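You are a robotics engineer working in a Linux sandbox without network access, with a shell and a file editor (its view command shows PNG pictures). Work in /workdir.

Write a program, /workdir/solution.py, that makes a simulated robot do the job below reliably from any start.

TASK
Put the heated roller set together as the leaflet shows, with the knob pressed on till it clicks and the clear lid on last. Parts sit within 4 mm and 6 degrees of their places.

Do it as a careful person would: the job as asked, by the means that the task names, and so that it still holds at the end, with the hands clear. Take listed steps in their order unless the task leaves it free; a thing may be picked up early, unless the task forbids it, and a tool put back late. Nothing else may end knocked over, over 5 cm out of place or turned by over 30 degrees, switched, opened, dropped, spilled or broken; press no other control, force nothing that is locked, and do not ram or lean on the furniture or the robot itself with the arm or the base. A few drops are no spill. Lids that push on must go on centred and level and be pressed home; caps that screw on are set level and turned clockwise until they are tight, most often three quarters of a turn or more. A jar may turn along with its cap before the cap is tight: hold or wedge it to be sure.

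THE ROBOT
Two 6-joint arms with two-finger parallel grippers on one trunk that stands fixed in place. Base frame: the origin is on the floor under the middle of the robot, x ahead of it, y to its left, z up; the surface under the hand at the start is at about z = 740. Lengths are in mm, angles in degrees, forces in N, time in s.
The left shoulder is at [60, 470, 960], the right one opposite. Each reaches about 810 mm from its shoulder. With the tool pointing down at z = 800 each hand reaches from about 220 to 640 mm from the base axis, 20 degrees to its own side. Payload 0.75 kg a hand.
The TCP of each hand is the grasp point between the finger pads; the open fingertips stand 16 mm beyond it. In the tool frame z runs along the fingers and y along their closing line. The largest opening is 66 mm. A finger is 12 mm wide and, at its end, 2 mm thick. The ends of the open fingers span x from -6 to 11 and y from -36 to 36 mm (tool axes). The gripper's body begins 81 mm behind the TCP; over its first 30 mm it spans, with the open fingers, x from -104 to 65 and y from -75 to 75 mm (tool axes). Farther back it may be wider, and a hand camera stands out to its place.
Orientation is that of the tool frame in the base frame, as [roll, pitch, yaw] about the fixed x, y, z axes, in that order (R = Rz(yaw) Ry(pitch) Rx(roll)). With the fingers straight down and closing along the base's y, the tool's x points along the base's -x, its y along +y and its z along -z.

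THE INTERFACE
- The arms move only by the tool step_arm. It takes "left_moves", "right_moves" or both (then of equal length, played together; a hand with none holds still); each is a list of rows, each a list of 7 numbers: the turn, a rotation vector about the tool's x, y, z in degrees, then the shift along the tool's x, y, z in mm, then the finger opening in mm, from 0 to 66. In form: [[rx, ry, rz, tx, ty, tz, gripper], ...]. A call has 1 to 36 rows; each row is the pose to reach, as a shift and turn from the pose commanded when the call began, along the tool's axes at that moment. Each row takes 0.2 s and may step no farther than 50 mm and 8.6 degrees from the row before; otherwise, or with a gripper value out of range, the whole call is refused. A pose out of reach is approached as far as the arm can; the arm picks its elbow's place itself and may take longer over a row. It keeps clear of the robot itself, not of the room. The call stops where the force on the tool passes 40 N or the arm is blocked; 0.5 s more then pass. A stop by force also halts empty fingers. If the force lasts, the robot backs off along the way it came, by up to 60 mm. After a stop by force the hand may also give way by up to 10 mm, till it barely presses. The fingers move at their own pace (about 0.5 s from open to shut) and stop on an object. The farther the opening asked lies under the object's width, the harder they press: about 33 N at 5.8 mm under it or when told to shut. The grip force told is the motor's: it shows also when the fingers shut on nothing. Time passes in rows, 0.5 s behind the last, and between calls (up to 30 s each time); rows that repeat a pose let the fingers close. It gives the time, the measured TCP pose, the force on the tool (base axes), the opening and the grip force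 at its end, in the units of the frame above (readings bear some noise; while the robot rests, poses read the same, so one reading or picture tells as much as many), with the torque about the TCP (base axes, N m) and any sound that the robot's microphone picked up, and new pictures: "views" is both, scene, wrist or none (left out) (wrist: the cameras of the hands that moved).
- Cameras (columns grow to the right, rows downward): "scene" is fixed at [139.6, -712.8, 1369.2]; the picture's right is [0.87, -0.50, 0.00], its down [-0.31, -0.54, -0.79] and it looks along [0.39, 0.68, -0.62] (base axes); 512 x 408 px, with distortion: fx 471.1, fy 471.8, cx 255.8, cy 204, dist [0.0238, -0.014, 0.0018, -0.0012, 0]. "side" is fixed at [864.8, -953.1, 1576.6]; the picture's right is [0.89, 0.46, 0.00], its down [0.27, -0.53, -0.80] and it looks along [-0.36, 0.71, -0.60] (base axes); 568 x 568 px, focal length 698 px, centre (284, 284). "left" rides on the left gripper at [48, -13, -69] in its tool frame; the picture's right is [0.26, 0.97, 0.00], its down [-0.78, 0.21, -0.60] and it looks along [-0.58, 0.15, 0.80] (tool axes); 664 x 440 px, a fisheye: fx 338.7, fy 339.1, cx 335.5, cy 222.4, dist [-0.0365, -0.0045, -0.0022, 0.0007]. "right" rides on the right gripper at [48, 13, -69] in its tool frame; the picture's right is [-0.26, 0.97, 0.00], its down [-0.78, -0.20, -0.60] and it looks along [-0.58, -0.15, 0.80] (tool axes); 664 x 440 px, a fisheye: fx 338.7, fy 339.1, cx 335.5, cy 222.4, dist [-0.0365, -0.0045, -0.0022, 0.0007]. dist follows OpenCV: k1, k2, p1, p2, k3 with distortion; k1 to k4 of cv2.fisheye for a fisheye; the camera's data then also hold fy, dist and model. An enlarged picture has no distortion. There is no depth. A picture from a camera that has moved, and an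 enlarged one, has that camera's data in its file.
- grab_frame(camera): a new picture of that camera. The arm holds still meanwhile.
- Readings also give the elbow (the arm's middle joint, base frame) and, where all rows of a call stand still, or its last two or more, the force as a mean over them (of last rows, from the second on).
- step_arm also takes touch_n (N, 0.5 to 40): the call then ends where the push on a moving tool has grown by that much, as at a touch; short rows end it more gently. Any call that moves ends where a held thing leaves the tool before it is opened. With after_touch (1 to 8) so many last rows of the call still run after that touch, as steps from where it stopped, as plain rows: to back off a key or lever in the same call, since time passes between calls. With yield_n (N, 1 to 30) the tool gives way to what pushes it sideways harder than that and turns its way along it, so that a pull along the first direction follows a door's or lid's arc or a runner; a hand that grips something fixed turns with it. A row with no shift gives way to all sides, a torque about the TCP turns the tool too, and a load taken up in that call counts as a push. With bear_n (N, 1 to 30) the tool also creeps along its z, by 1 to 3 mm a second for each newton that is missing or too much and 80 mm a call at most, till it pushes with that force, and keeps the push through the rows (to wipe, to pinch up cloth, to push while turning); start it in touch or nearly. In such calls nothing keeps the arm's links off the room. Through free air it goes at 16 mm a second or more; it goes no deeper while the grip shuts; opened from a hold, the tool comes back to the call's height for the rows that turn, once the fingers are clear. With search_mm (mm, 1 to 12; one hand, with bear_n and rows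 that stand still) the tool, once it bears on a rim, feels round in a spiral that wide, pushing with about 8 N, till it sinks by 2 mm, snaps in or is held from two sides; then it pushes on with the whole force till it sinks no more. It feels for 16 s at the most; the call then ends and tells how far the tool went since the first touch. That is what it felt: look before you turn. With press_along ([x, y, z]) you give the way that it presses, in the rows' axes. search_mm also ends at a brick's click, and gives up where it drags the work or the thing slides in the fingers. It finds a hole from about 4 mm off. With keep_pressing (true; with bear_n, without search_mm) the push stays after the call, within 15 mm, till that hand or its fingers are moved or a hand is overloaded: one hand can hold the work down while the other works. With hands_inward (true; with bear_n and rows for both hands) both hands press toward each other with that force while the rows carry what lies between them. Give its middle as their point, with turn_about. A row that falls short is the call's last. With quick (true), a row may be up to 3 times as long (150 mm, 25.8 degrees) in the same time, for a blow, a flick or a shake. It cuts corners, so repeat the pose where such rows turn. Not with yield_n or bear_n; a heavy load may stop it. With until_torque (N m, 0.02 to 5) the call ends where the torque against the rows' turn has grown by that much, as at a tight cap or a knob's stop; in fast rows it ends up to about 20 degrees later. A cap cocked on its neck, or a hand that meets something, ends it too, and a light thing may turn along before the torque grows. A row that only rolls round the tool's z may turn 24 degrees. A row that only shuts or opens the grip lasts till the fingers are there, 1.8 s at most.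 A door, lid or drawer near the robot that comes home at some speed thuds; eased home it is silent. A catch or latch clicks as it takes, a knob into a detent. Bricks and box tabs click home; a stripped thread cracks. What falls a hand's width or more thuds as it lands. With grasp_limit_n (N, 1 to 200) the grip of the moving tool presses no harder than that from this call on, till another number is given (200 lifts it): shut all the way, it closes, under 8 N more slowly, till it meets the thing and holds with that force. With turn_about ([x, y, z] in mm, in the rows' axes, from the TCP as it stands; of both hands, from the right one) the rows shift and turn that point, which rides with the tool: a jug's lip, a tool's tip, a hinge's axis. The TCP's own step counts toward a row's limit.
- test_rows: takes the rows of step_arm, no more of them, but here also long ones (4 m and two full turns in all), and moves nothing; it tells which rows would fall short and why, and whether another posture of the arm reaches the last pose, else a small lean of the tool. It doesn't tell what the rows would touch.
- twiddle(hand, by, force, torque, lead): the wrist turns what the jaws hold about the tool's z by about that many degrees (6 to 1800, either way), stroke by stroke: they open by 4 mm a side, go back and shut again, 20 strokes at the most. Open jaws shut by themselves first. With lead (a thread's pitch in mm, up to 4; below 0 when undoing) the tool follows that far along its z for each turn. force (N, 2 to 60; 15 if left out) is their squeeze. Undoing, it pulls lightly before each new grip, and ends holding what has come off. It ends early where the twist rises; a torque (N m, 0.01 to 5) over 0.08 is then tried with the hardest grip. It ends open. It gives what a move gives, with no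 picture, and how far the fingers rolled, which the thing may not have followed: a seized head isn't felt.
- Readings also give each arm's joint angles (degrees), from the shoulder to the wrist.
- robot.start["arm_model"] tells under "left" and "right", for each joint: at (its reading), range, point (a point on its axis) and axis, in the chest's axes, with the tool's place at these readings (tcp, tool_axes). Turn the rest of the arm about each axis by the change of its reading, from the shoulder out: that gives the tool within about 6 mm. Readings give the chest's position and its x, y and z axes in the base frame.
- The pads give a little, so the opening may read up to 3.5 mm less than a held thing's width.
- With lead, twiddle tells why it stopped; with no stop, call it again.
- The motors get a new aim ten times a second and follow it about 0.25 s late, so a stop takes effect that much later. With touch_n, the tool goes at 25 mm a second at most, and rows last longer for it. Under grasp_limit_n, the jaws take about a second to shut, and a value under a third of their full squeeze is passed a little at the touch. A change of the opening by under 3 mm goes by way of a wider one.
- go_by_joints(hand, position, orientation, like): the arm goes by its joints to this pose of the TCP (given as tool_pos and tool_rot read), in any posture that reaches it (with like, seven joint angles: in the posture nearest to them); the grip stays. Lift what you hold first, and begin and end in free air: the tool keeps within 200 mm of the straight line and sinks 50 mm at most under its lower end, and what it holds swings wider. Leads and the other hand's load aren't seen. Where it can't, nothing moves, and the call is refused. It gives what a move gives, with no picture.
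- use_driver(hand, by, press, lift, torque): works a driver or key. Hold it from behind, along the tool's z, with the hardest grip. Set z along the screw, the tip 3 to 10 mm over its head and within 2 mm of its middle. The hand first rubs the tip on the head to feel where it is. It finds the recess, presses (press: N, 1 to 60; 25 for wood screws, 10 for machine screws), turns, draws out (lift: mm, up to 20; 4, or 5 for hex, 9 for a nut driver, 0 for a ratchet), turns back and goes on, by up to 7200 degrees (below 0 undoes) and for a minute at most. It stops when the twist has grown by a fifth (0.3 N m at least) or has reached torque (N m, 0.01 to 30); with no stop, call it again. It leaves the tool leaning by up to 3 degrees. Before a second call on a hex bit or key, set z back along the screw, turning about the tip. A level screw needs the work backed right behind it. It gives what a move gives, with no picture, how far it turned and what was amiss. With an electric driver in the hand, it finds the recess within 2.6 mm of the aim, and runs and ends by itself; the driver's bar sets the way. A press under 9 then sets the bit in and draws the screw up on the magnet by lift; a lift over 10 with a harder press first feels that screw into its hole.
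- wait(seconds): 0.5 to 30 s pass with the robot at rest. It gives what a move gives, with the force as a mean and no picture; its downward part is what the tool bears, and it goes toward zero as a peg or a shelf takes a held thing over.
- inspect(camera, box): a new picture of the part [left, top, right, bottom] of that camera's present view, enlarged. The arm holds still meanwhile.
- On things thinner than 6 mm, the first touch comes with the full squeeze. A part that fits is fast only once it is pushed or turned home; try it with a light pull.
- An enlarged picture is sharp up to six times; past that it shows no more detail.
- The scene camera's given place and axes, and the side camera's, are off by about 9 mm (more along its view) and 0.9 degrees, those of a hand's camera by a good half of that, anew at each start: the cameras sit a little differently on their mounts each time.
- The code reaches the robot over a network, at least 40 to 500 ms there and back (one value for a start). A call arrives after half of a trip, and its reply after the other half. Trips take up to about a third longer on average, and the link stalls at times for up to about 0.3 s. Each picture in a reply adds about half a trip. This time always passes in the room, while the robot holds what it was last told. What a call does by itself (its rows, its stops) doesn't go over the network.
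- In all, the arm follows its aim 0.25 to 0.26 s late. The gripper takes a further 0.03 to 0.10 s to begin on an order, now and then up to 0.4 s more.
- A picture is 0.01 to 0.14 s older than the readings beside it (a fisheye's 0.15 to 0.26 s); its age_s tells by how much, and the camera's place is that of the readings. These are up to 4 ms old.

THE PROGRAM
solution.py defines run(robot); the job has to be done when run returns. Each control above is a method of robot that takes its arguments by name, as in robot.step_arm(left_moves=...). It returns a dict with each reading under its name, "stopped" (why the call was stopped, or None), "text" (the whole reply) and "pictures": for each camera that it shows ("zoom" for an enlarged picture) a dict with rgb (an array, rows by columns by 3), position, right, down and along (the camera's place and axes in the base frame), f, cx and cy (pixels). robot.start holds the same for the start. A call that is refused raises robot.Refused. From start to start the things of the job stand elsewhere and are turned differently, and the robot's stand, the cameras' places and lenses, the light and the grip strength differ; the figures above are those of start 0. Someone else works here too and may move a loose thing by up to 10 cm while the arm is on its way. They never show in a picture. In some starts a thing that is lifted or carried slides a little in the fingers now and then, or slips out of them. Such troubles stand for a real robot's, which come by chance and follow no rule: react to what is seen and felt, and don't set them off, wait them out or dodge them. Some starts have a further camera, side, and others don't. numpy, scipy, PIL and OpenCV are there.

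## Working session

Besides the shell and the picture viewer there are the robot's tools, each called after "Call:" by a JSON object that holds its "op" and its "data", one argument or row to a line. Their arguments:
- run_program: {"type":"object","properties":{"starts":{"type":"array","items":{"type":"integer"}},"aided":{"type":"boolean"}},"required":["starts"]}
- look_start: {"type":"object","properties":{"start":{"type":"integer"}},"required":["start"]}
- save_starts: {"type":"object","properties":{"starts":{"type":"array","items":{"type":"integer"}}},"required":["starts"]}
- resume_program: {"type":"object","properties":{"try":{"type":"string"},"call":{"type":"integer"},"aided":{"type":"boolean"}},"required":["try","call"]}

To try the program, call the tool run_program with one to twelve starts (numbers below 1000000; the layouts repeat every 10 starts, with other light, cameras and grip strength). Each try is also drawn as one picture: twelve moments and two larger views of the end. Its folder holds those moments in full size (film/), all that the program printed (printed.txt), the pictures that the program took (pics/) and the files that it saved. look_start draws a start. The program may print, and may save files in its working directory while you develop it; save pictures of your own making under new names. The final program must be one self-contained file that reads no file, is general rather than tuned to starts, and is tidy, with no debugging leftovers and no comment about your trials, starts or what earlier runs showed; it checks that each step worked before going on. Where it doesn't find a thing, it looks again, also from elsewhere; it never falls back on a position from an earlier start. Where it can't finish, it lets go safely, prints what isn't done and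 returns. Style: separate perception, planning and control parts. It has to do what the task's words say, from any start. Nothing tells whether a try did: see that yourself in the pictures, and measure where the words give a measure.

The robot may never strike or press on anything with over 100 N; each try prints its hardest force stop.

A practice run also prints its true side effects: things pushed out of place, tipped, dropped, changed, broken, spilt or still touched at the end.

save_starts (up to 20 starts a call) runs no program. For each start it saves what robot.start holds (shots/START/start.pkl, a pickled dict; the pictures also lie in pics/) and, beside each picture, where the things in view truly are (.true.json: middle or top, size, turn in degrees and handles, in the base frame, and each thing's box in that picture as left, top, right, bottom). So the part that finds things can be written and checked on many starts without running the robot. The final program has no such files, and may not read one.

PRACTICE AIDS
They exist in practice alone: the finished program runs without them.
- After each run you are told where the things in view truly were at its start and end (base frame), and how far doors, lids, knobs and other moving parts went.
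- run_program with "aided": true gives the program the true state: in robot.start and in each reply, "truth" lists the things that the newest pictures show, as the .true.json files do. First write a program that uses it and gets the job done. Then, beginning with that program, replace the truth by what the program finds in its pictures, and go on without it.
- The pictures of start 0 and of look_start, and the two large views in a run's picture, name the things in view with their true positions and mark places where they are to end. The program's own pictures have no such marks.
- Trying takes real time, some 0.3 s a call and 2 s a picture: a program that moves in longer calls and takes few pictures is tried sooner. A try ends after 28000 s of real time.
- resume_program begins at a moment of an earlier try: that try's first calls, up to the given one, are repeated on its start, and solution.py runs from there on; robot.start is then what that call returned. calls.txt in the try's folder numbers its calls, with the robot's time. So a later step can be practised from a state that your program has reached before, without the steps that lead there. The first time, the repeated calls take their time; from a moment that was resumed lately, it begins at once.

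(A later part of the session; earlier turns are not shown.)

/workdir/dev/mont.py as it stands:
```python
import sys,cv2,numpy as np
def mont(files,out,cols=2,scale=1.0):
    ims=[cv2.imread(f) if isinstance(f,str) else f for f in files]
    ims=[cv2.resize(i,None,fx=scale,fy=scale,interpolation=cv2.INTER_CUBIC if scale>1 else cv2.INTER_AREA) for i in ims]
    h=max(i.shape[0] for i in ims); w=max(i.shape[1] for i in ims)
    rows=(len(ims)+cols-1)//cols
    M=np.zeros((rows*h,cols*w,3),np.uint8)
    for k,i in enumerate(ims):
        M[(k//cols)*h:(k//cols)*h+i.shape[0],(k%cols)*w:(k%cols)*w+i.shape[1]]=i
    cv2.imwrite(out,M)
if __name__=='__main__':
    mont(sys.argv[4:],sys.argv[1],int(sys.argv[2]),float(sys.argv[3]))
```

View /workdir/dev/m.png

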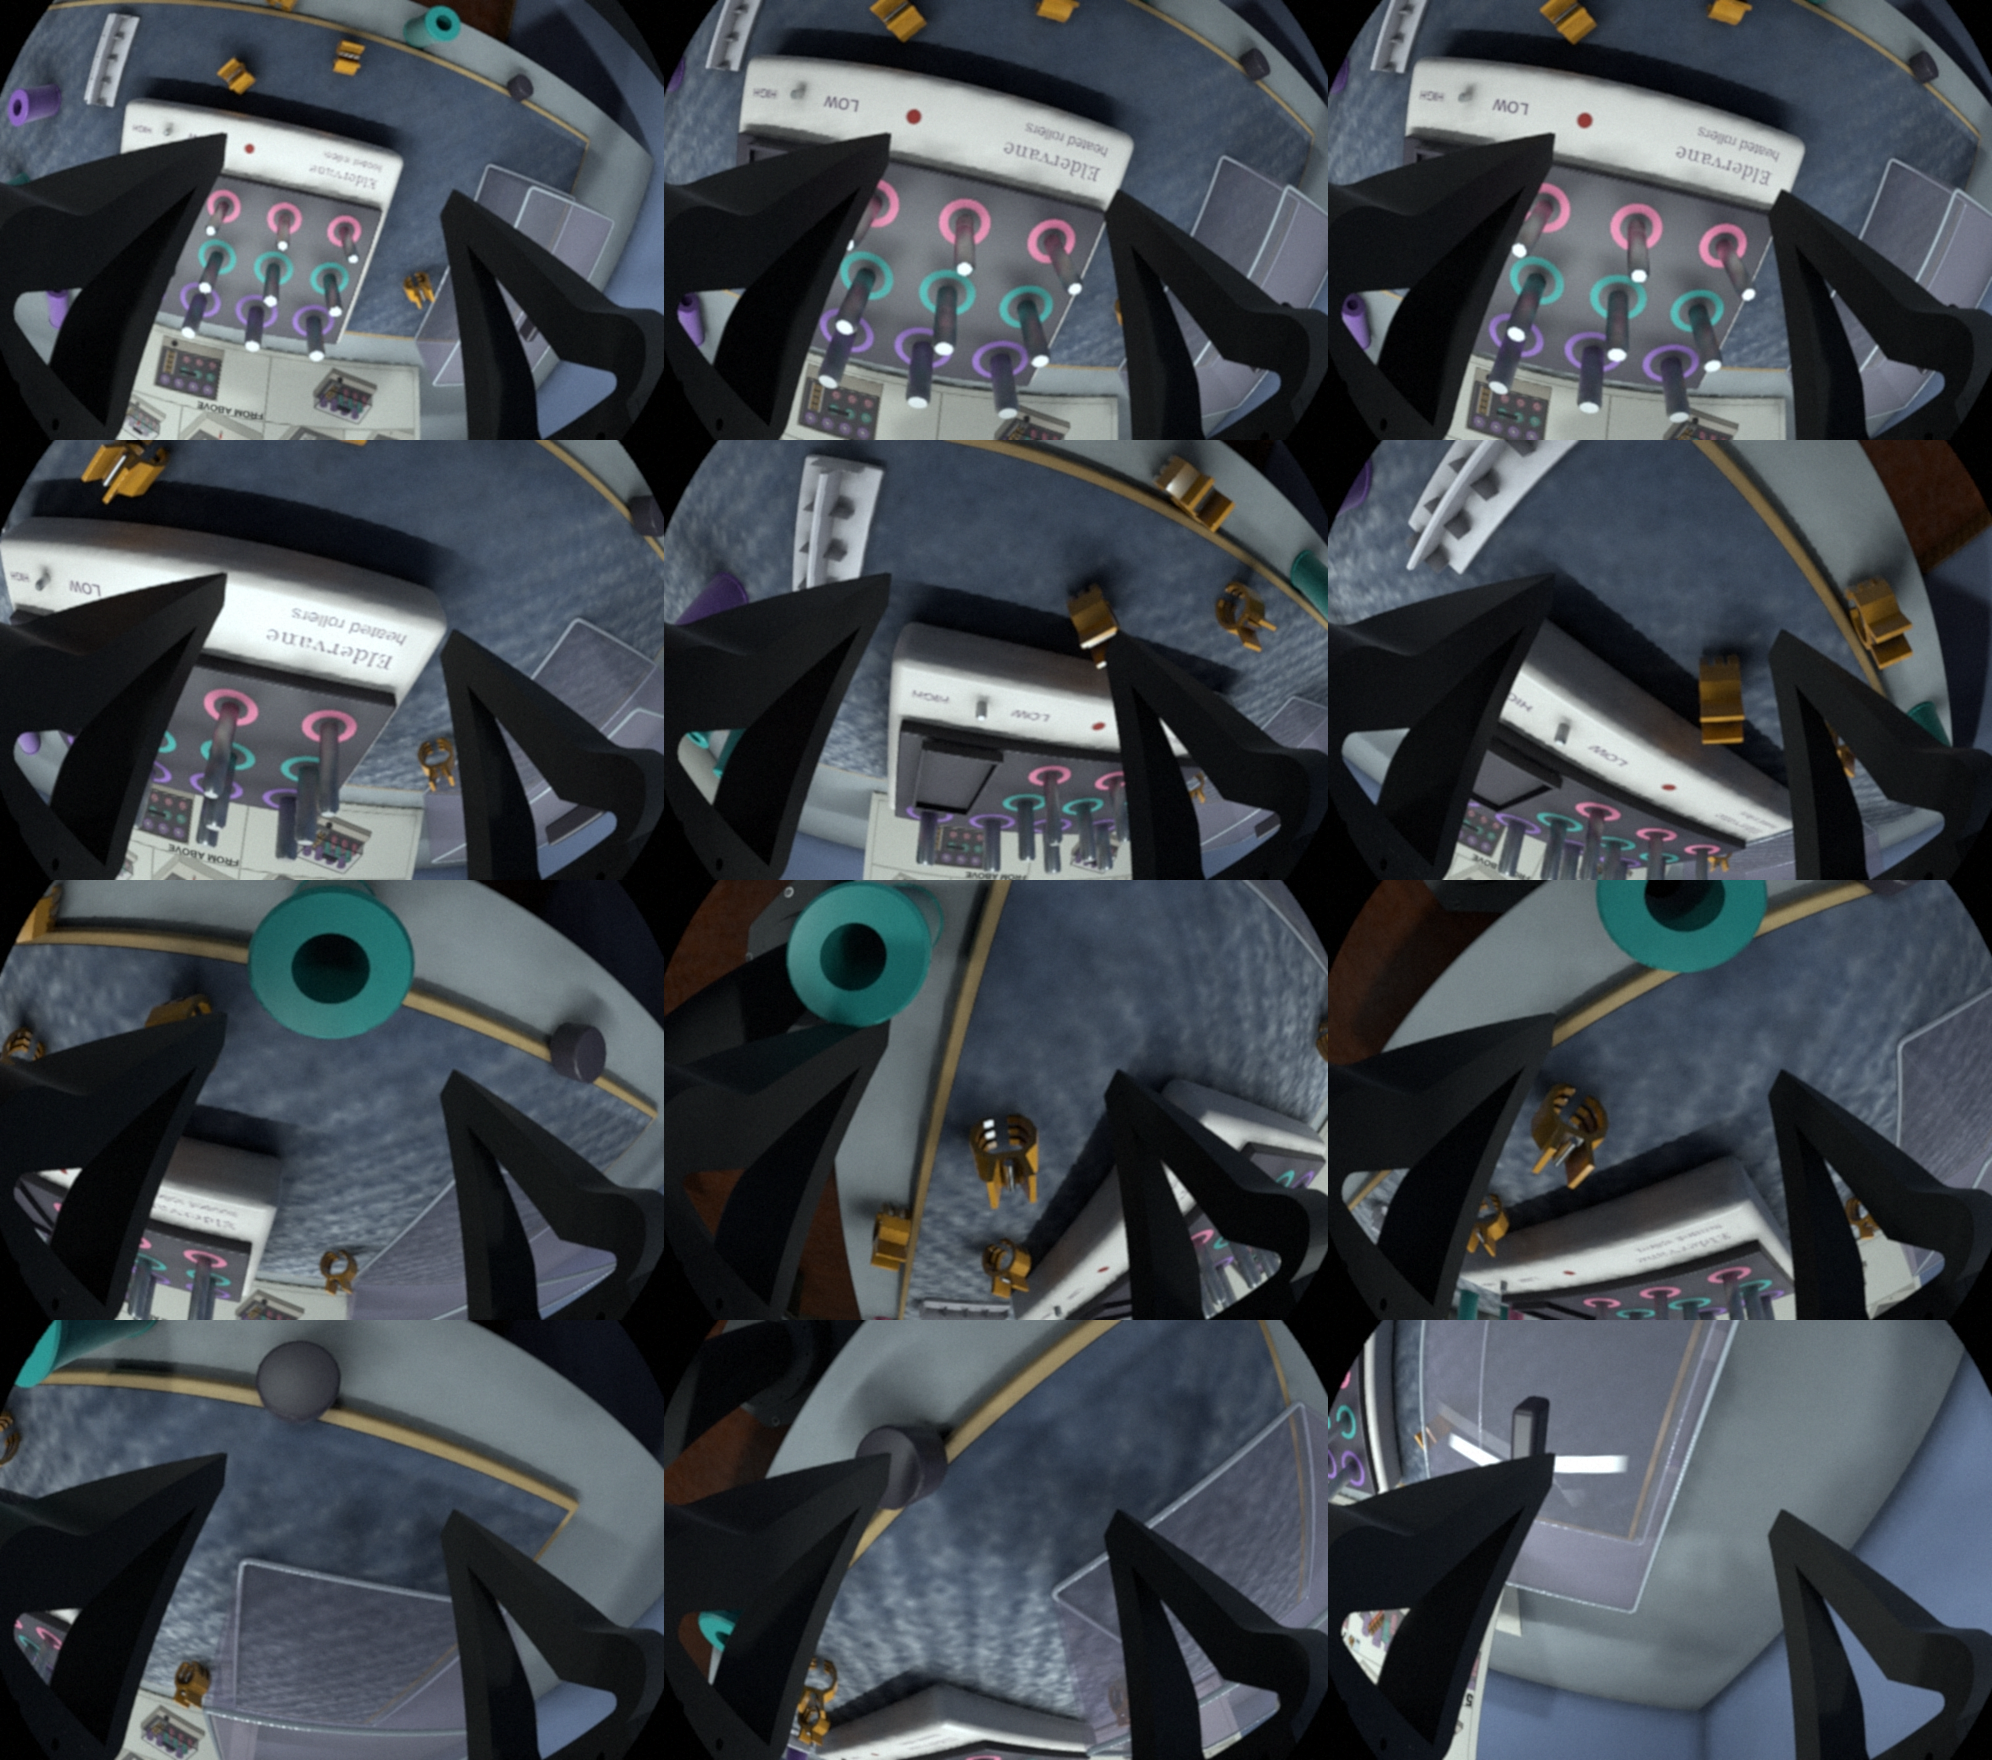

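```bash
cd /workdir; python3 dev/mont.py dev/m.png 4 0.7 $(ls runs/003_start0/pics/*zoom.png); cat runs/003_start0/pics/021_zoom.json; python3 - <<'E'
import pickle
L=pickle.load(open('/workdir/runs/003_start0/log.pkl','rb'))
print(L[1]['r']['text'])
print(L[1]['r'].keys())
print(L[2]['r'].keys(), L[2]['r']['text'])
E
```

```text
{"position": [334.5, -63.2, 875.9], "right": [-0.6908, 0.7175, -0.0892], "down": [0.4897, 0.555, 0.6724], "along": [0.532, 0.4208, -0.7348], "f": 837.3, "cx": 333.5, "cy": 614.5, "age_s": 0.251}clock: 3.3
left_tool_pos: [438.3, 100.1, 988.9]
left_tool_rot: [179.4, -12.7, 179.9]
left_force: [-2.2, 2.5, 0.5]
left_moment: [0.0, -0.06, 0.01]
left_gripper_width: 65.9
left_finger_force: 0.1
left_joint angles: [41.4, 55.0, 0.0, 15.5, 9.1, 119.2, 45.0]
left_elbow: [270.0, 285.0, 1082.9]
left hand out of reach, approached as far as the arm can: row 4 (row 4: the arm is stretched; short by 32.0 mm and 4.0 degrees)
right_tool_pos: [350.9, -348.6, 1048.2]
right_tool_rot: [179.8, -0.2, 179.8]
right_force: [2.8, 1.2, 1.1]
right_moment: [-0.03, 0.04, -0.04]
right_gripper_width: 65.9
right_finger_force: 0.0
right_joint angles: [22.4, -8.2, 0.0, 101.6, 0.3, 86.8, 22.6]
right_elbow: [75.1, -463.9, 1264.8]
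left joints allow a turn about the tool's z of: [220.0, -130.0]
chest position: [-0.2, 0.1, 960.0]
chest axes: [[1.0, 0.0, 0.0], [0.0, 1.0, 0.0], [0.0, 0.0, 1.0]]
dict_keys(['stopped', 'text', 'clock', 'left_tool_pos', 'left_tool_rot', 'left_force', 'left_moment', 'left_gripper_width', 'left_finger_force', 'left_joint angles', 'left_elbow', 'left hand out of reach, approached as far as the arm can', 'right_tool_pos', 'right_tool_rot', 'right_force', 'right_moment', 'right_gripper_width', 'right_finger_force', 'right_joint angles', 'right_elbow', "left joints allow a turn about the tool's z of", 'chest position', 'chest axes', 'truth', 'pictures'])
dict_keys(['stopped', 'text', 'taken', 'truth', 'pictures']) taken
```

View /workdir/dev/m.png

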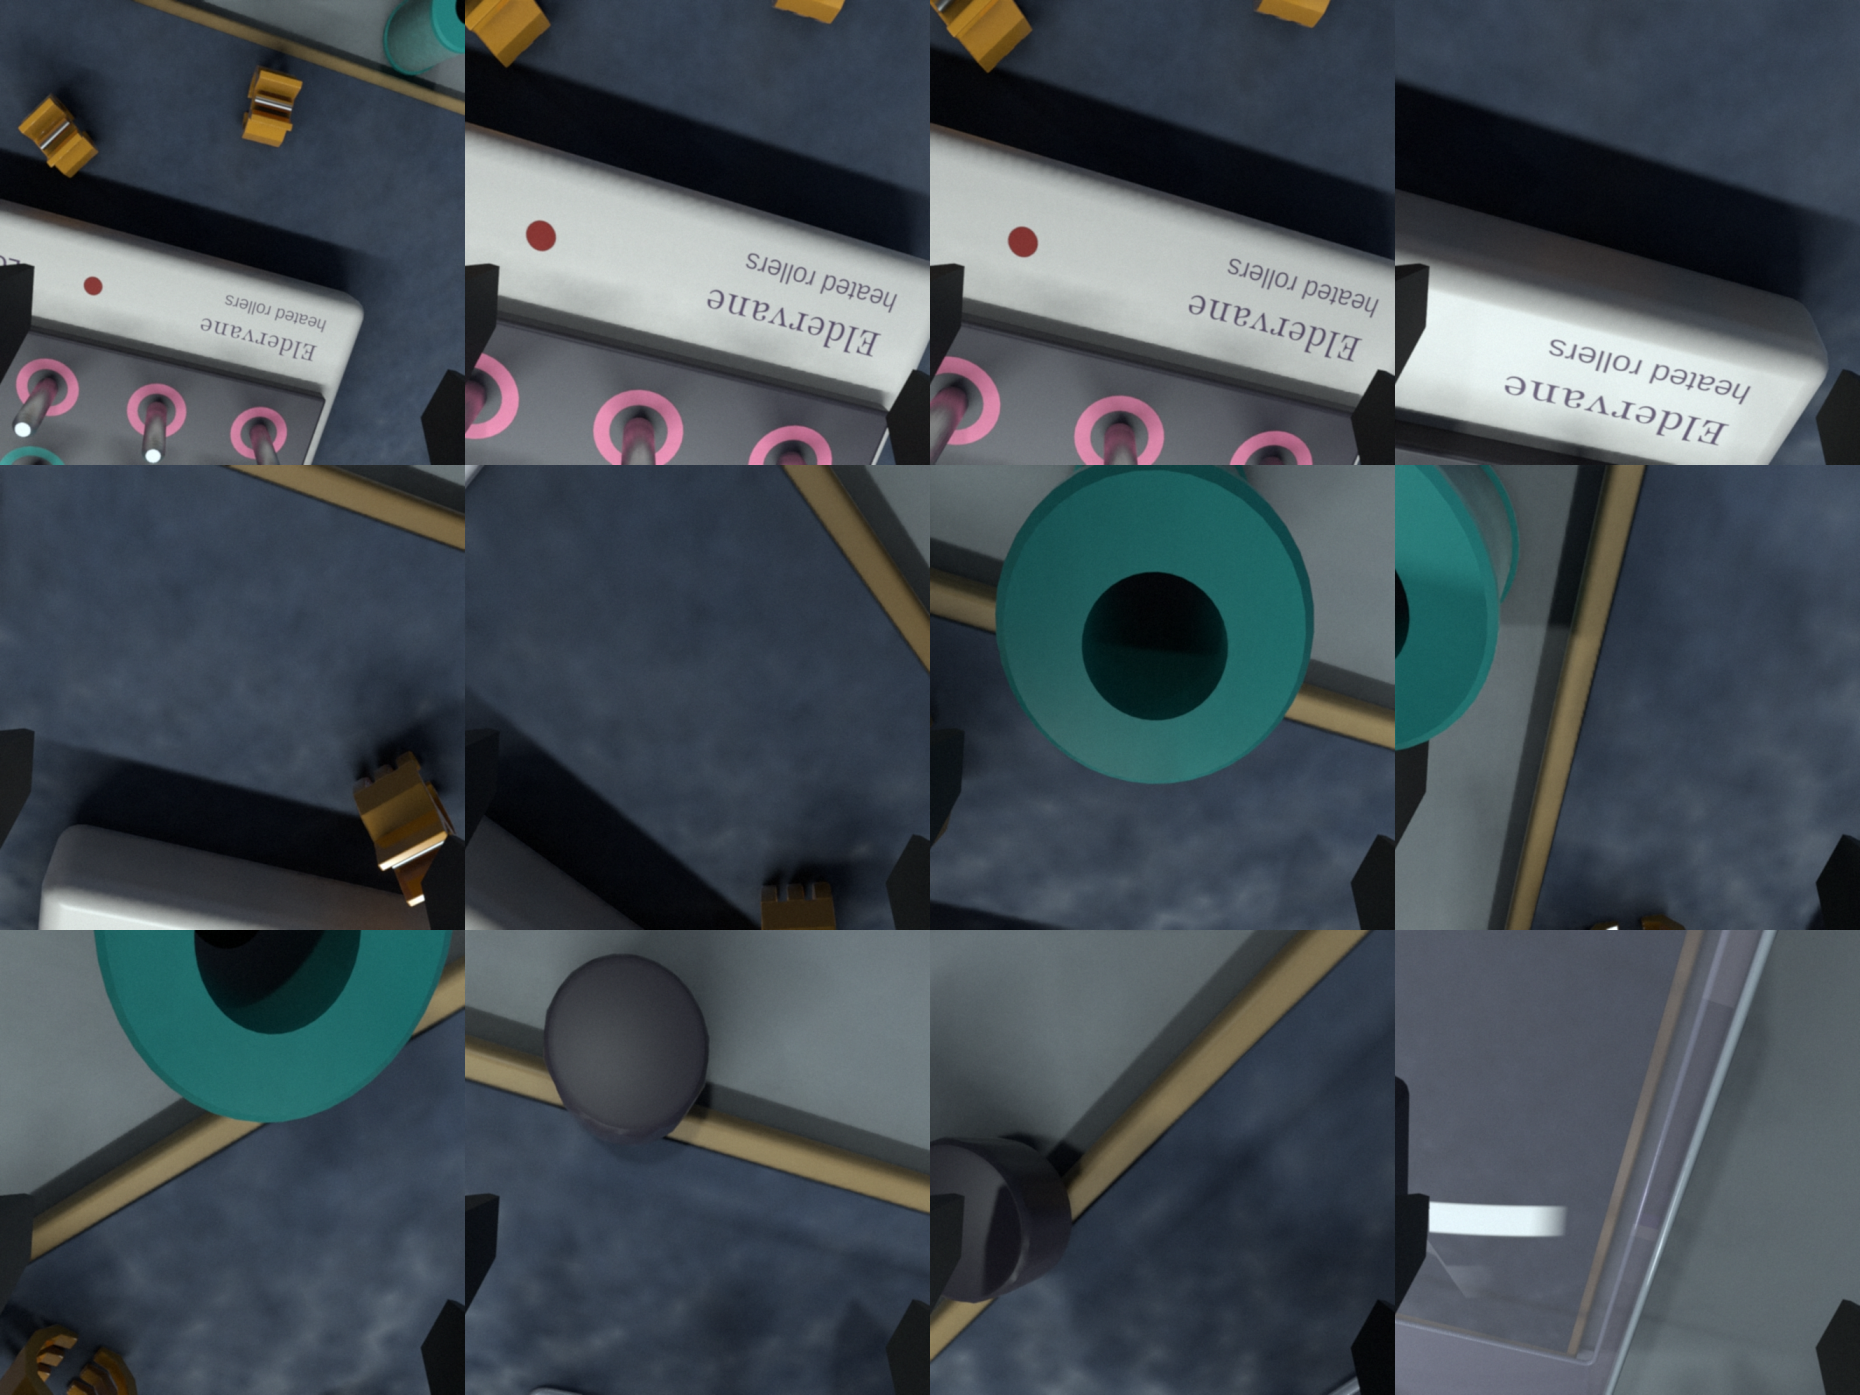

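```bash
cd /workdir; cat > dev/kin.py <<'E'
import numpy as np
from scipy.spatial.transform import Rotation as Rot
def rx(a): c,s=np.cos(np.radians(a)),np.sin(np.radians(a)); return np.array([[1,0,0],[0,c,-s],[0,s,c]])
def ry(a): c,s=np.cos(np.radians(a)),np.sin(np.radians(a)); return np.array([[c,0,s],[0,1,0],[-s,0,c]])
def rz(a): c,s=np.cos(np.radians(a)),np.sin(np.radians(a)); return np.array([[c,-s,0],[s,c,0],[0,0,1]])
def rpy(r): return rz(r[2])@ry(r[1])@rx(r[0])
UP=np.array([59.55,0,300.]); FORE=300.; HAND=199.9
TOOL=np.array([[0,0,1.],[0,1,0],[-1,0,0]])
def fk(side,q):
    m=-1 if side=='left' else 1
    S=np.array([60,-470.*m,960])
    R=rz(m*q[0])@ry(q[1]); p=S+R@UP
    R=R@ry(q[2]-90); p=p+R[:,0]*FORE
    R=R@rx(m*q[3])@ry(q[4])@rx(m*q[5]); p=p+R[:,0]*HAND
    return p,R@TOOL
def ik(side,p,R):
    m=-1 if side=='left' else 1
    S=np.array([60,-470.*m,960]); w=p-HAND*R[:,2]-S
    az=np.degrees(np.arctan2(w[1],w[0])); r=np.hypot(w[0],w[1]); d=np.linalg.norm(w); a=np.linalg.norm(UP)
    c=(d*d-a*a-FORE**2)/(2*a*FORE)
    if abs(c)>1: return None
    bend=np.arccos(c); off=np.arctan2(UP[0],UP[2])
    q2=np.degrees(np.arctan2(r,w[2])-np.arctan2(FORE*np.sin(bend),a+FORE*np.cos(bend))-off); q3=np.degrees(bend+off)
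    W=(rz(az)@ry(q2+q3-90)).T@R@TOOL.T
    q5=np.degrees(np.arccos(np.clip(W[0,0],-1,1))); q4=np.degrees(np.arctan2(W[1,0],-W[2,0])); q6=np.degrees(np.arctan2(W[0,1],W[0,2]))
    return np.array([m*az,q2,q3,m*q4,q5,m*q6])
def q6(r,side): q=r[side+'_joint angles']; return np.array([q[0],q[1],q[3],q[4],q[5],q[6]])
if __name__=='__main__':
    import pickle
    for e in pickle.load(open('/workdir/runs/003_start0/log.pkl','rb')):
        r=e['r']
        if 'clock' not in r: continue
        for s in [e['side']]:
            q=q6(r,s); p,R=fk(s,q); R0=rpy(r[s+'_tool_rot'])
            print(s,(p-r[s+'_tool_pos']).round(1),Rot.from_matrix(R@R0.T).as_rotvec(degrees=True).round(2),(ik(s,np.array(r[s+'_tool_pos']),R0)-q).round(1))
E
python3 dev/kin.py
python3 - <<'E'
import pickle,numpy as np
for s in range(0,20):
    st=pickle.load(open(f'/workdir/shots/{s}/start.pkl','rb'))
    print(s)
    for c in ['left','right','scene']:
        p=st['pictures'][c]; print('   ',c,p['rgb'].shape,p['f'],p.get('fy'),p['cx'],p['cy'],p.get('dist'),p.get('model'),end=' ')
        if c!='scene':
            import sys; sys.path.insert(0,'/workdir/dev'); from kin import *
            R=rpy(st[c+'_tool_rot']); print((R.T@(p['position']-st[c+'_tool_pos'])).round(1),(R.T@p['along']).round(3),(R.T@p['right']).round(3))
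        else: print(p['position'])
E
```

```text
right [-0.4 -0.  -0. ] [-0.    0.1   0.08] [-0.   0.  -0.  -0.  -0.1  0.1]
left [-0.3 -0.2 -0.4] [-0.03  0.04 -0.  ] [-0.   0.7 -1.6  0.   0.8  0.1]
left [-0.   0.5 -0.2] [ 0.02 -0.01  0.04] [ 0.   0.3 -0.5  0.   0.3  0. ]
left [-0.2  0.2 -0.2] [0.03 0.11 0.01] [ 0.  -0.   0.  -0.1 -0.1 -0. ]
left [ 0.1 -0.   0.5] [-0.07  0.   -0.05] [ 0.   0.1 -0.  -0.1  0.   0.1]
left [-0.1 -0.2  0.6] [-0.08 -0.02 -0.05] [-0.   0.1 -0.  -0.   0.   0. ]
left [-0.3 -0.4 -0.2] [-0.13  0.03 -0.13] [-0.   0.  -0.1 -0.1  0.2  0.1]
left [-0.3  0.1 -0.4] [ 0.03  0.12 -0.06] [ 0.  -0.   0.  -0.1 -0.   0.2]
left [0.1 0.6 0.1] [ 0.09  0.01 -0.1 ] [ 0.   0.  -0.   0.1 -0.1  0.1]
left [-0.2  0.4 -0.4] [ 0.11  0.01 -0.06] [-0.  -0.  -0.   0.1 -0.  -0. ]
left [ 0.   0.  -0.1] [ 0.06 -0.02 -0.14] [-0.  -0.   0.   0.1 -0.   0. ]
left [-0.1  0.2 -0.3] [-0.   0.  -0.1] [ 0.  -0.  -0.1 -0.   0.1  0.1]
left [-0.2  0.3 -0.5] [ 0.1   0.01 -0.08] [-0.  -0.  -0.1  0.1  0.1 -0. ]
left [-0.2 -0.2 -0.1] [-0.06  0.02 -0.01] [-0.   0.  -0.  -0.1  0.   0. ]
0
    left (440, 664, 3) 338.7 339.1 335.5 222.4 [-0.0365 -0.0045 -0.0022  0.0007] fisheye [ 47.7 -11.9 -70. ] [-0.577  0.153  0.802] [0.256 0.967 0.   ]
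    right (440, 664, 3) 338.7 339.1 335.5 222.4 [-0.0365 -0.0045 -0.0022  0.0007] fisheye [ 49.   13.4 -69.1] [-0.577 -0.154  0.802] [-0.257  0.967  0.001]
    scene (408, 512, 3) 471.1 471.8 255.8 204.0 [ 0.0238 -0.014   0.0018 -0.0012  0.    ] radial [ 139.6 -712.8 1369.2]
1
    left (440, 664, 3) 338.7 339.1 335.5 222.4 [-0.0365 -0.0045 -0.0022  0.0007] fisheye [ 49.1 -12.9 -70.1] [-0.577  0.153  0.802] [0.257 0.967 0.001]
    right (440, 664, 3) 338.7 339.1 335.5 222.4 [-0.0365 -0.0045 -0.0022  0.0007] fisheye [ 47.8  12.  -69.4] [-0.578 -0.153  0.802] [-0.255  0.967  0.   ]
    scene (408, 512, 3) 485.3 486.0 255.8 204.0 [ 0.0238 -0.014   0.0018 -0.0012  0.    ] radial [ 193.6 -732.  1414.7]
2
    left (440, 664, 3) 338.7 339.1 335.5 222.4 [-0.0365 -0.0045 -0.0022  0.0007] fisheye [ 48.4 -12.  -69.7] [-0.575  0.153  0.804] [ 0.257  0.966 -0.   ]
    right (440, 664, 3) 338.7 339.1 335.5 222.4 [-0.0365 -0.0045 -0.0022  0.0007] fisheye [ 48.3  12.2 -69.6] [-0.576 -0.153  0.803] [-0.256  0.967  0.001]
    scene (408, 512, 3) 392.0 392.5 255.8 204.0 [ 0.0238 -0.014   0.0018 -0.0012  0.    ] radial [ 751.3 -490.5 1649.9]
3
    left (440, 664, 3) 338.7 339.1 335.5 222.4 [-0.0365 -0.0045 -0.0022  0.0007] fisheye [ 48.1 -11.7 -70.1] [-0.577  0.152  0.802] [0.256 0.967 0.001]
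    right (440, 664, 3) 338.7 339.1 335.5 222.4 [-0.0365 -0.0045 -0.0022  0.0007] fisheye [ 48.4  12.5 -69.6] [-0.576 -0.153  0.803] [-0.256  0.967  0.   ]
    scene (408, 512, 3) 413.4 414.0 255.8 204.0 [ 0.0238 -0.014   0.0018 -0.0012  0.    ] radial [ 385.8 -735.5 1478.8]
4
    left (440, 664, 3) 338.7 339.1 335.5 222.4 [-0.0365 -0.0045 -0.0022  0.0007] fisheye [ 46.6 -13.6 -70.2] [-0.576  0.153  0.803] [ 0.256  0.967 -0.001]
    right (440, 664, 3) 338.7 339.1 335.5 222.4 [-0.0365 -0.0045 -0.0022  0.0007] fisheye [ 47.2  13.3 -69.7] [-0.576 -0.153  0.803] [-0.257  0.966 -0.   ]
    scene (408, 512, 3) 541.9 542.6 255.8 204.0 [ 0.0238 -0.014   0.0018 -0.0012  0.    ] radial [  685.5 -1028.2  1615.4]
5
    left (440, 664, 3) 338.7 339.1 335.5 222.4 [-0.0365 -0.0045 -0.0022  0.0007] fisheye [ 46.6 -13.5 -70. ] [-0.578  0.153  0.801] [0.258 0.966 0.001]
    right (440, 664, 3) 338.7 339.1 335.5 222.4 [-0.0365 -0.0045 -0.0022  0.0007] fisheye [ 47.1  13.4 -69.4] [-0.578 -0.152  0.802] [-0.254  0.967 -0.   ]
    scene (408, 512, 3) 369.2 369.7 255.8 204.0 [ 0.0238 -0.014   0.0018 -0.0012  0.    ] radial [ 376.6  511.8 1682. ]
6
    left (440, 664, 3) 338.7 339.1 335.5 222.4 [-0.0365 -0.0045 -0.0022  0.0007] fisheye [ 47.7 -13.5 -69.9] [-0.575  0.151  0.804] [0.255 0.967 0.001]
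    right (440, 664, 3) 338.7 339.1 335.5 222.4 [-0.0365 -0.0045 -0.0022  0.0007] fisheye [ 47.4  12.8 -69.4] [-0.574 -0.154  0.804] [-0.257  0.966  0.002]
    scene (408, 512, 3) 541.9 542.6 255.8 204.0 [ 0.0238 -0.014   0.0018 -0.0012  0.    ] radial [ 279.9 -913.1 1629.7]
7
    left (440, 664, 3) 338.7 339.1 335.5 222.4 [-0.0365 -0.0045 -0.0022  0.0007] fisheye [ 48.5 -13.3 -70. ] [-0.576  0.152  0.803] [0.255 0.967 0.   ]
    right (440, 664, 3) 338.7 339.1 335.5 222.4 [-0.0365 -0.0045 -0.0022  0.0007] fisheye [ 47.8  12.1 -69.6] [-0.576 -0.153  0.803] [-0.257  0.966 -0.001]
    scene (408, 512, 3) 494.8 495.5 255.8 204.0 [ 0.0238 -0.014   0.0018 -0.0012  0.    ] radial [-245.3 -450.5 1429.7]
8
    left (440, 664, 3) 338.7 339.1 335.5 222.4 [-0.0365 -0.0045 -0.0022  0.0007] fisheye [ 48.8 -11.3 -70. ] [-0.576  0.154  0.803] [ 0.258  0.966 -0.001]
    right (440, 664, 3) 338.7 339.1 335.5 222.4 [-0.0365 -0.0045 -0.0022  0.0007] fisheye [ 48.5  12.3 -69.4] [-0.577 -0.153  0.803] [-0.256  0.967  0.   ]
    scene (408, 512, 3) 408.3 408.9 255.8 204.0 [ 0.0238 -0.014   0.0018 -0.0012  0.    ] radial [ 662.6 -678.  1444.6]
9
    left (440, 664, 3) 338.7 339.1 335.5 222.4 [-0.0365 -0.0045 -0.0022  0.0007] fisheye [ 48.6 -13.2 -70. ] [-0.578  0.153  0.802] [ 0.255  0.967 -0.   ]
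    right (440, 664, 3) 338.7 339.1 335.5 222.4 [-0.0365 -0.0045 -0.0022  0.0007] fisheye [ 47.5  12.5 -69.4] [-0.577 -0.153  0.802] [-0.257  0.967  0.   ]
    scene (408, 512, 3) 431.1 431.7 255.8 204.0 [ 0.0238 -0.014   0.0018 -0.0012  0.    ] radial [ 834.   507.  1618.1]
10
    left (440, 664, 3) 338.7 339.1 335.5 222.4 [-0.0365 -0.0045 -0.0022  0.0007] fisheye [ 48.2 -13.4 -69.8] [-0.577  0.153  0.802] [0.257 0.966 0.001]
    right (440, 664, 3) 338.7 339.1 335.5 222.4 [-0.0365 -0.0045 -0.0022  0.0007] fisheye [ 47.5  12.4 -69.3] [-0.577 -0.153  0.802] [-0.256  0.967  0.001]
    scene (408, 512, 3) 413.3 413.9 255.8 204.0 [ 0.0238 -0.014   0.0018 -0.0012  0.    ] radial [ 222.6 -742.6 1362.6]
11
    left (440, 664, 3) 338.7 339.1 335.5 222.4 [-0.0365 -0.0045 -0.0022  0.0007] fisheye [ 46.7 -13.3 -70.1] [-0.576  0.152  0.803] [0.256 0.967 0.   ]
    right (440, 664, 3) 338.7 339.1 335.5 222.4 [-0.0365 -0.0045 -0.0022  0.0007] fisheye [ 45.9  13.  -67.4] [-0.577 -0.154  0.802] [-0.255  0.967  0.002]
    scene (408, 512, 3) 437.0 437.6 255.8 204.0 [ 0.0238 -0.014   0.0018 -0.0012  0.    ] radial [ 264.  -741.4 1427. ]
12
    left (440, 664, 3) 338.7 339.1 335.5 222.4 [-0.0365 -0.0045 -0.0022  0.0007] fisheye [ 48.6 -12.7 -70.2] [-0.577  0.153  0.803] [ 0.256  0.967 -0.   ]
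    right (440, 664, 3) 338.7 339.1 335.5 222.4 [-0.0365 -0.0045 -0.0022  0.0007] fisheye [ 47.7  12.2 -69.3] [-0.577 -0.151  0.803] [-0.255  0.967 -0.002]
    scene (408, 512, 3) 396.4 397.0 255.8 204.0 [ 0.0238 -0.014   0.0018 -0.0012  0.    ] radial [ 776.8 -448.2 1669.1]
13
    left (440, 664, 3) 338.7 339.1 335.5 222.4 [-0.0365 -0.0045 -0.0022  0.0007] fisheye [ 48.8 -12.  -70.1] [-0.577  0.153  0.802] [ 0.256  0.967 -0.001]
    right (440, 664, 3) 338.7 339.1 335.5 222.4 [-0.0365 -0.0045 -0.0022  0.0007] fisheye [ 48.1  12.2 -69.2] [-0.578 -0.152  0.802] [-0.255  0.967 -0.   ]
    scene (408, 512, 3) 405.5 406.1 255.8 204.0 [ 0.0238 -0.014   0.0018 -0.0012  0.    ] radial [ 294.4 -504.8 1697.1]
14
    left (440, 664, 3) 338.7 339.1 335.5 222.4 [-0.0365 -0.0045 -0.0022  0.0007] fisheye [ 46.6 -12.8 -70.1] [-0.576  0.152  0.804] [ 0.254  0.967 -0.001]
    right (440, 664, 3) 338.7 339.1 335.5 222.4 [-0.0365 -0.0045 -0.0022  0.0007] fisheye [ 47.5  13.5 -69.6] [-0.574 -0.153  0.804] [-0.258  0.966 -0.001]
    scene (408, 512, 3) 541.9 542.6 255.8 204.0 [ 0.0238 -0.014   0.0018 -0.0012  0.    ] radial [-328.2 -641.8 2320. ]
15
    left (440, 664, 3) 338.7 339.1 335.5 222.4 [-0.0365 -0.0045 -0.0022  0.0007] fisheye [ 47.5 -11.4 -70.2] [-0.576  0.155  0.802] [ 0.258  0.966 -0.001]
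    right (440, 664, 3) 338.7 339.1 335.5 222.4 [-0.0365 -0.0045 -0.0022  0.0007] fisheye [ 48.5  12.9 -69.4] [-0.577 -0.152  0.803] [-0.254  0.967 -0.   ]
    scene (408, 512, 3) 499.5 500.2 255.8 204.0 [ 0.0238 -0.014   0.0018 -0.0012  0.    ] radial [ 793.7 -701.6 1940.5]
16
    left (440, 664, 3) 338.7 339.1 335.5 222.4 [-0.0365 -0.0045 -0.0022  0.0007] fisheye [ 48.9 -13.2 -70.2] [-0.577  0.155  0.802] [ 0.257  0.966 -0.002]
    right (440, 664, 3) 338.7 339.1 335.5 222.4 [-0.0365 -0.0045 -0.0022  0.0007] fisheye [ 47.5  12.1 -69.4] [-0.577 -0.152  0.802] [-0.255  0.967 -0.   ]
    scene (408, 512, 3) 541.9 542.6 255.8 204.0 [ 0.0238 -0.014   0.0018 -0.0012  0.    ] radial [ 103.5 -809.7 1878.2]
17
    left (440, 664, 3) 338.7 339.1 335.5 222.4 [-0.0365 -0.0045 -0.0022  0.0007] fisheye [ 49.  -12.1 -70. ] [-0.576  0.153  0.803] [ 0.255  0.967 -0.001]
    right (440, 664, 3) 338.7 339.1 335.5 222.4 [-0.0365 -0.0045 -0.0022  0.0007] fisheye [ 48.2  12.2 -69.2] [-0.577 -0.151  0.803] [-0.256  0.967 -0.002]
    scene (408, 512, 3) 438.5 439.1 255.8 204.0 [ 0.0238 -0.014   0.0018 -0.0012  0.    ] radial [ 114.4 -734.7 1411.6]
18
    left (440, 664, 3) 338.7 339.1 335.5 222.4 [-0.0365 -0.0045 -0.0022  0.0007] fisheye [ 48.4 -13.6 -69.9] [-0.578  0.154  0.801] [ 0.256  0.967 -0.001]
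    right (440, 664, 3) 338.7 339.1 335.5 222.4 [-0.0365 -0.0045 -0.0022  0.0007] fisheye [ 47.4  12.2 -69.2] [-0.577 -0.152  0.802] [-0.257  0.966 -0.001]
    scene (408, 512, 3) 379.3 379.8 255.8 204.0 [ 0.0238 -0.014   0.0018 -0.0012  0.    ] radial [ 905.8 -283.8 1619.1]
19
    left (440, 664, 3) 338.7 339.1 335.5 222.4 [-0.0365 -0.0045 -0.0022  0.0007] fisheye [ 47.7 -11.2 -70.1] [-0.577  0.154  0.802] [ 0.256  0.967 -0.001]
    right (440, 664, 3) 338.7 339.1 335.5 222.4 [-0.0365 -0.0045 -0.0022  0.0007] fisheye [ 48.5  12.8 -69. ] [-0.577 -0.151  0.803] [-0.255  0.967 -0.001]
    scene (408, 512, 3) 410.6 411.1 255.8 204.0 [ 0.0238 -0.014   0.0018 -0.0012  0.    ] radial [ 194.  -689.8 1393.1]
```

```bash
cd /workdir; cat > dev/lib1.py <<'E'
import sys; sys.path.insert(0,'/workdir/dev')
import numpy as np, pickle, os
from kin import *
LIM=np.array([[-175,175],[-104,70],[2,178],[-175,175],[-105,126],[-175,175]])
def ori(az=0,tilt=0,roll=0): return rz(az)@ry(-tilt)@np.diag([-1.,1,-1])@rz(roll)
def azim(side,p): return np.degrees(np.arctan2(p[1]-(470 if side=='left' else -470),p[0]-60))
def ok(side,p,R):
    q=ik(side,np.array(p,float),R)
    return q is not None and q[2]>20 and (q>LIM[:,0]+3).all() and (q<LIM[:,1]-3).all()
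LOG=[]
class Arm:
    def __init__(s,robot,side):
        s.robot=robot; s.side=side; s.r=robot.start
        s.p,s.R=s.meas(); s.g=66
    def meas(s): return np.array(s.r[s.side+'_tool_pos'],float), rpy(s.r[s.side+'_tool_rot'])
    def go(s,p,R=None,g=None,step=40,rstep=7,hold=1,joint=False,quiet=False,**kw):
        p=np.array(p,float); R=s.R if R is None else R; g=s.g if g is None else g
        assert ok(s.side,p,R),(p,ik(s.side,p,R))
        d=s.R.T@(p-s.p); rv=Rot.from_matrix(s.R.T@R).as_rotvec(degrees=True)
        n=int(max(1,np.ceil(np.linalg.norm(d)/step),np.ceil(np.linalg.norm(rv)/rstep)))
        if joint:
            qa,qb=ik(s.side,s.p,s.R),ik(s.side,p,R)
            while True:
                P=[fk(s.side,qa+(qb-qa)*k/n) for k in range(n+1)]
                if max(np.linalg.norm(a[0]-b[0]) for a,b in zip(P,P[1:]))<=step and max(np.degrees(Rot.from_matrix(a[1].T@b[1]).magnitude()) for a,b in zip(P,P[1:]))<=rstep: break
                n+=1
            P=P[1:]
        else: P=[(s.p+(p-s.p)*k/n, s.R@Rot.from_rotvec(rv*k/n,degrees=True).as_matrix()) for k in range(1,n+1)]
        P+=[P[-1]]*hold
        while P:
            C,P=P[:20],P[20:]
            rows=[[float(x) for x in [*Rot.from_matrix(s.R.T@b).as_rotvec(degrees=True),*(s.R.T@(a-s.p)),g]] for a,b in C]
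            s.r=s.robot.step_arm(**{s.side+'_moves':rows},**(kw if not P else {k:v for k,v in kw.items() if k!='views'}))
            s.p,s.R=C[-1]
        s.g=g
        mp,mR=s.meas()
        if not quiet: print(s.side,'cmd',p.round(1),'err',(mp-p).round(1),Rot.from_matrix(mR@R.T).as_rotvec(degrees=True).round(1),'F',s.r[s.side+'_force'],s.r['stopped'],'t',s.r['clock'],'q',s.r[s.side+'_joint angles'],[k for k in s.r if 'reach' in k])
        LOG.append(dict(side=s.side,p=p,R=R,r=s.r))
        return s.r
    def pic(s):
        r=s.robot.grab_frame(camera=s.side); LOG.append(dict(side=s.side,p=s.p,R=s.R,r=r,prev=s.r)); return r
    def zoom(s,box,cam=None):
        r=s.robot.inspect(camera=cam or s.side,box=[int(b) for b in box]); LOG.append(dict(side=s.side,cam=cam or s.side,p=s.p,R=s.R,r=r,prev=s.r)); return r
def save(): pickle.dump(LOG,open('log.pkl','wb'))
CAM={'left':np.array([48,-12.8,-69.7]),'right':np.array([48,12.8,-69.7])}
ALONG={'left':np.array([-.577,.153,.802]),'right':np.array([-.577,-.153,.802])}
E
cat > solution.py <<'E'
import sys; sys.path.insert(0,'/workdir/dev')
from lib1 import *
def run(robot):
    L=Arm(robot,'left'); Rr=Arm(robot,'right')
    rng=np.random.default_rng(1)
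    park={'left':[300,480,1050],'right':[300,-480,1050]}
    L.go(park['left'],ori(0,0),joint=True); Rr.go(park['right'],ori(0,0),joint=True)
    LOG.append(dict(side='x',r=robot.grab_frame(camera='scene'))); LOG.append(dict(side='x',r=robot.grab_frame(camera='side')))
    B=np.array([570,90,790.])
    for A in (L,Rr):
        n=0
        while n<24:
            p=np.array([rng.uniform(250,560),rng.uniform(-200,300),rng.uniform(900,1050)])
            R=ori(azim(A.side,p)+rng.uniform(-25,25),rng.uniform(-10,45),rng.uniform(-110,110))
            if not ok(A.side,p,R): continue
            v=B-(p+R@CAM[A.side]); d=np.linalg.norm(v); v=R.T@v/d
            if d>400 or v@ALONG[A.side]<0.88 or abs(v[1])>0.2 or v[0]<-0.65: continue
            A.go(p,R,joint=True,hold=3,views='wrist'); n+=1
        A.go(park[A.side],ori(0,0),joint=True)
    save()
E
```

```text
(no output)
```

Call:
{"op": "run_program", "data": {
  "starts": [0],
  "aided": true
}}

```text
start 0: the program ran to its end; ended at 202 s after 65 calls; force stops 0; side effects: none; picture: runs/004_start0/film.png
truly, at the start (base frame, mm): large hair roller middle [561.0, -350.0, 771.0], turned -102.0 degrees; large hair roller middle [729.0, -191.0, 758.0], turned -101.0 degrees; large hair roller middle [455.0, -190.0, 779.0], turned -10.0 degrees; large hair roller middle [443.0, -368.0, 771.0], turned 4.0 degrees; medium hair roller middle [641.0, -239.0, 779.0], turned -177.0 degrees; medium hair roller middle [321.0, 186.0, 771.0], turned 23.0 degrees; medium hair roller middle [563.0, -238.0, 779.0], turned 49.0 degrees; small hair roller middle [320.0, -216.0, 771.0], turned -49.0 degrees; small hair roller middle [371.0, -369.0, 752.0], turned 10.0 degrees; small hair roller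 middle [601.0, -166.0, 779.0], turned -5.0 degrees; clip rack middle [407.0, -106.0, 761.0], turned -96.0 degrees; claw clip middle [371.0, 124.0, 767.0], turned 3.0 degrees; claw clip middle [327.0, 53.0, 759.0], turned -104.0 degrees; claw clip middle [578.0, 267.0, 767.0], turned 130.0 degrees; claw clip middle [408.0, 36.0, 767.0], turned -127.0 degrees; clear heater lid middle [546.0, 384.0, 800.0], turned -179.0 degrees
truly, at the end (base frame, mm): large hair roller middle [561.0, -350.0, 771.0], turned -102.0 degrees; large hair roller middle [729.0, -191.0, 758.0], turned -101.0 degrees; large hair roller middle [455.0, -190.0, 779.0], turned -10.0 degrees; large hair roller middle [443.0, -368.0, 771.0], turned 4.0 degrees; medium hair roller middle [641.0, -239.0, 779.0], turned -177.0 degrees; medium hair roller middle [321.0, 186.0, 771.0], turned 23.0 degrees; medium hair roller middle [563.0, -238.0, 779.0], turned 49.0 degrees; small hair roller middle [320.0, -216.0, 771.0], turned -49.0 degrees; small hair roller middle [371.0, -369.0, 752.0], turned 10.0 degrees; small hair roller middle [601.0, -166.0, 779.0], turned -5.0 degrees; clip rack middle [407.0, -106.0, 761.0], turned -96.0 degrees; claw clip middle [371.0, 124.0, 767.0], turned 3.0 degrees; claw clip middle [327.0, 53.0, 759.0], turned -104.0 degrees; claw clip middle [578.0, 267.0, 767.0], turned 130.0 degrees; claw clip middle [408.0, 36.0, 767.0], turned -127.0 degrees; clear heater lid middle [546.0, 384.0, 800.0], turned -179.0 degrees
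988.9] err [ 1.8 -2.  -0.9] [-0.4 -0.1  0.3] F [-4.0, -4.9, -1.0] None t 138.2 q [51.9, 35.0, 0.0, 52.3, -0.3, 84.0, 41.0] []
right cmd [ 427.6 -137.4  956.5] err [-0.8  2.3 -6.9] [-0.5  0.3  0.1] F [3.6, 2.8, 0.6] None t 141.1 q [41.5, 14.9, 0.0, 95.0, 3.2, 46.7, -16.6] []
right cmd [527.4 -54.  911.2] err [-4.   0.1 -0.8] [-0.6  0.3  0.4] F [-3.6, -2.8, 0.4] None t 144.9 q [38.0, 33.5, 0.0, 80.9, 29.4, 25.7, -117.6] []
right cmd [405.4  -6.  928.7] err [ 3.6 -1.4 -9.9] [-0.8  0.3 -0.2] F [3.3, 3.7, -1.1] None t 151.8 q [50.4, 28.7, 0.0, 81.9, 11.8, 39.1, 69.6] []
right cmd [421.8 -35.1 972.9] err [ 1.9 -2.9 -0.2] [-0.2  0.  -0.5] F [-4.3, -5.2, -1.8] None t 154.7 q [50.7, 39.8, 0.0, 46.7, -2.2, 85.6, 38.9] []
right cmd [527.4  -1.6 982.4] err [-0.2  2.5  2.2] [-0.1  0.1 -0.1] F [0.5, 1.2, 1.8] None t 160.6 q [44.4, 40.5, 0.0, 51.0, 3.7, 50.4, -92.9] []
right cmd [ 513.  -127.6  976.4] err [-0.5  2.9 -2.6] [-0.2 -0.1  0.7] F [-1.7, -1.2, -0.9] None t 164.2 q [36.1, 40.2, 0.0, 45.9, 3.6, 85.1, -32.8] []
right cmd [398.4 -55.2 963.5] err [ 2.5 -0.1 -7.4] [-1.   0.2  0.2] F [2.9, 4.1, 0.6] None t 166.8 q [48.1, 18.7, 0.0, 90.4, 10.0, 41.0, 1.1] []
right cmd [514.9 -62.4 969.5] err [-3.1 -0.  -1.5] [-0.2  0.3 -0.1] F [-2.7, -2.9, 0.0] None t 169.0 q [42.7, 31.3, 0.0, 67.8, -2.6, 49.0, -13.3] []
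right cmd [ 497.9  -98.8 1013.2] err [-0.5  3.9 -7.8] [-0.7  0.8  0. ] F [2.6, 2.6, 0.6] None t 172.2 q [41.9, 20.0, 0.0, 81.6, -5.8, 40.2, -67.0] []
right cmd [ 486.4  -59.3 1016.9] err [-4.1  1.  -1.5] [-0.6 -0.1  0.8] F [-2.4, -0.6, 0.3] None t 179.0 q [38.2, 22.6, 0.0, 77.5, 27.1, 43.5, 64.2] []
right cmd [421.7 -63.2 920. ] err [ 1.9 -1.8 -6.5] [-0.6  0.7 -0.5] F [2.2, 3.2, -1.3] None t 183.3 q [52.8, 22.0, 0.0, 96.4, -26.9, 29.7, 35.8] []
right cmd [412.6  21.7 944. ] err [ 2.  -0.7 -0.7] [-0.6  0.   0.1] F [-4.7, -5.9, -0.9] None t 186.7 q [52.9, 51.7, 0.0, 30.6, 4.0, 87.4, 65.0] []
right cmd [400.6  42.3 910.7] err [ -1.7   2.1 -12.8] [-1.4  0.2  0.8] F [2.5, 3.2, -0.3] None t 189.3 q [52.6, 36.4, 0.0, 74.2, 20.9, 37.7, 71.4] []
right cmd [508.  -77.6 972.2] err [-1.4  1.3 -0.8] [-0.1  0.4  0. ] F [-4.9, -4.4, -1.3] None t 195.2 q [39.7, 48.5, 0.0, 31.3, 5.0, 89.8, -48.0] []
right cmd [424.1 -79.8 906.3] err [ 3.2 -1.8 -7.9] [-1.   0.5  0.1] F [2.9, 3.1, -0.5] None t 198.4 q [47.9, 27.0, 0.0, 85.5, -4.5, 47.7, 14.2] []
right cmd [ 300. -480. 1050.] err [1.  0.5 0.6] [ 0.6 -0.2  0.1] F [2.3, 0.4, 1.6] None t 202.3 q [-2.8, -22.4, 0.0, 114.2, 0.6, 88.0, -3.0] []
```

```bash
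cd /workdir; python3 dev/mont.py dev/m.png 5 0.6 $(ls runs/004_start0/pics/*left.png | tail -n +2); python3 dev/mont.py dev/m2.png 2 1.5 runs/004_start0/pics/00[1-9]_s*.png
```

```text
(no output)
```

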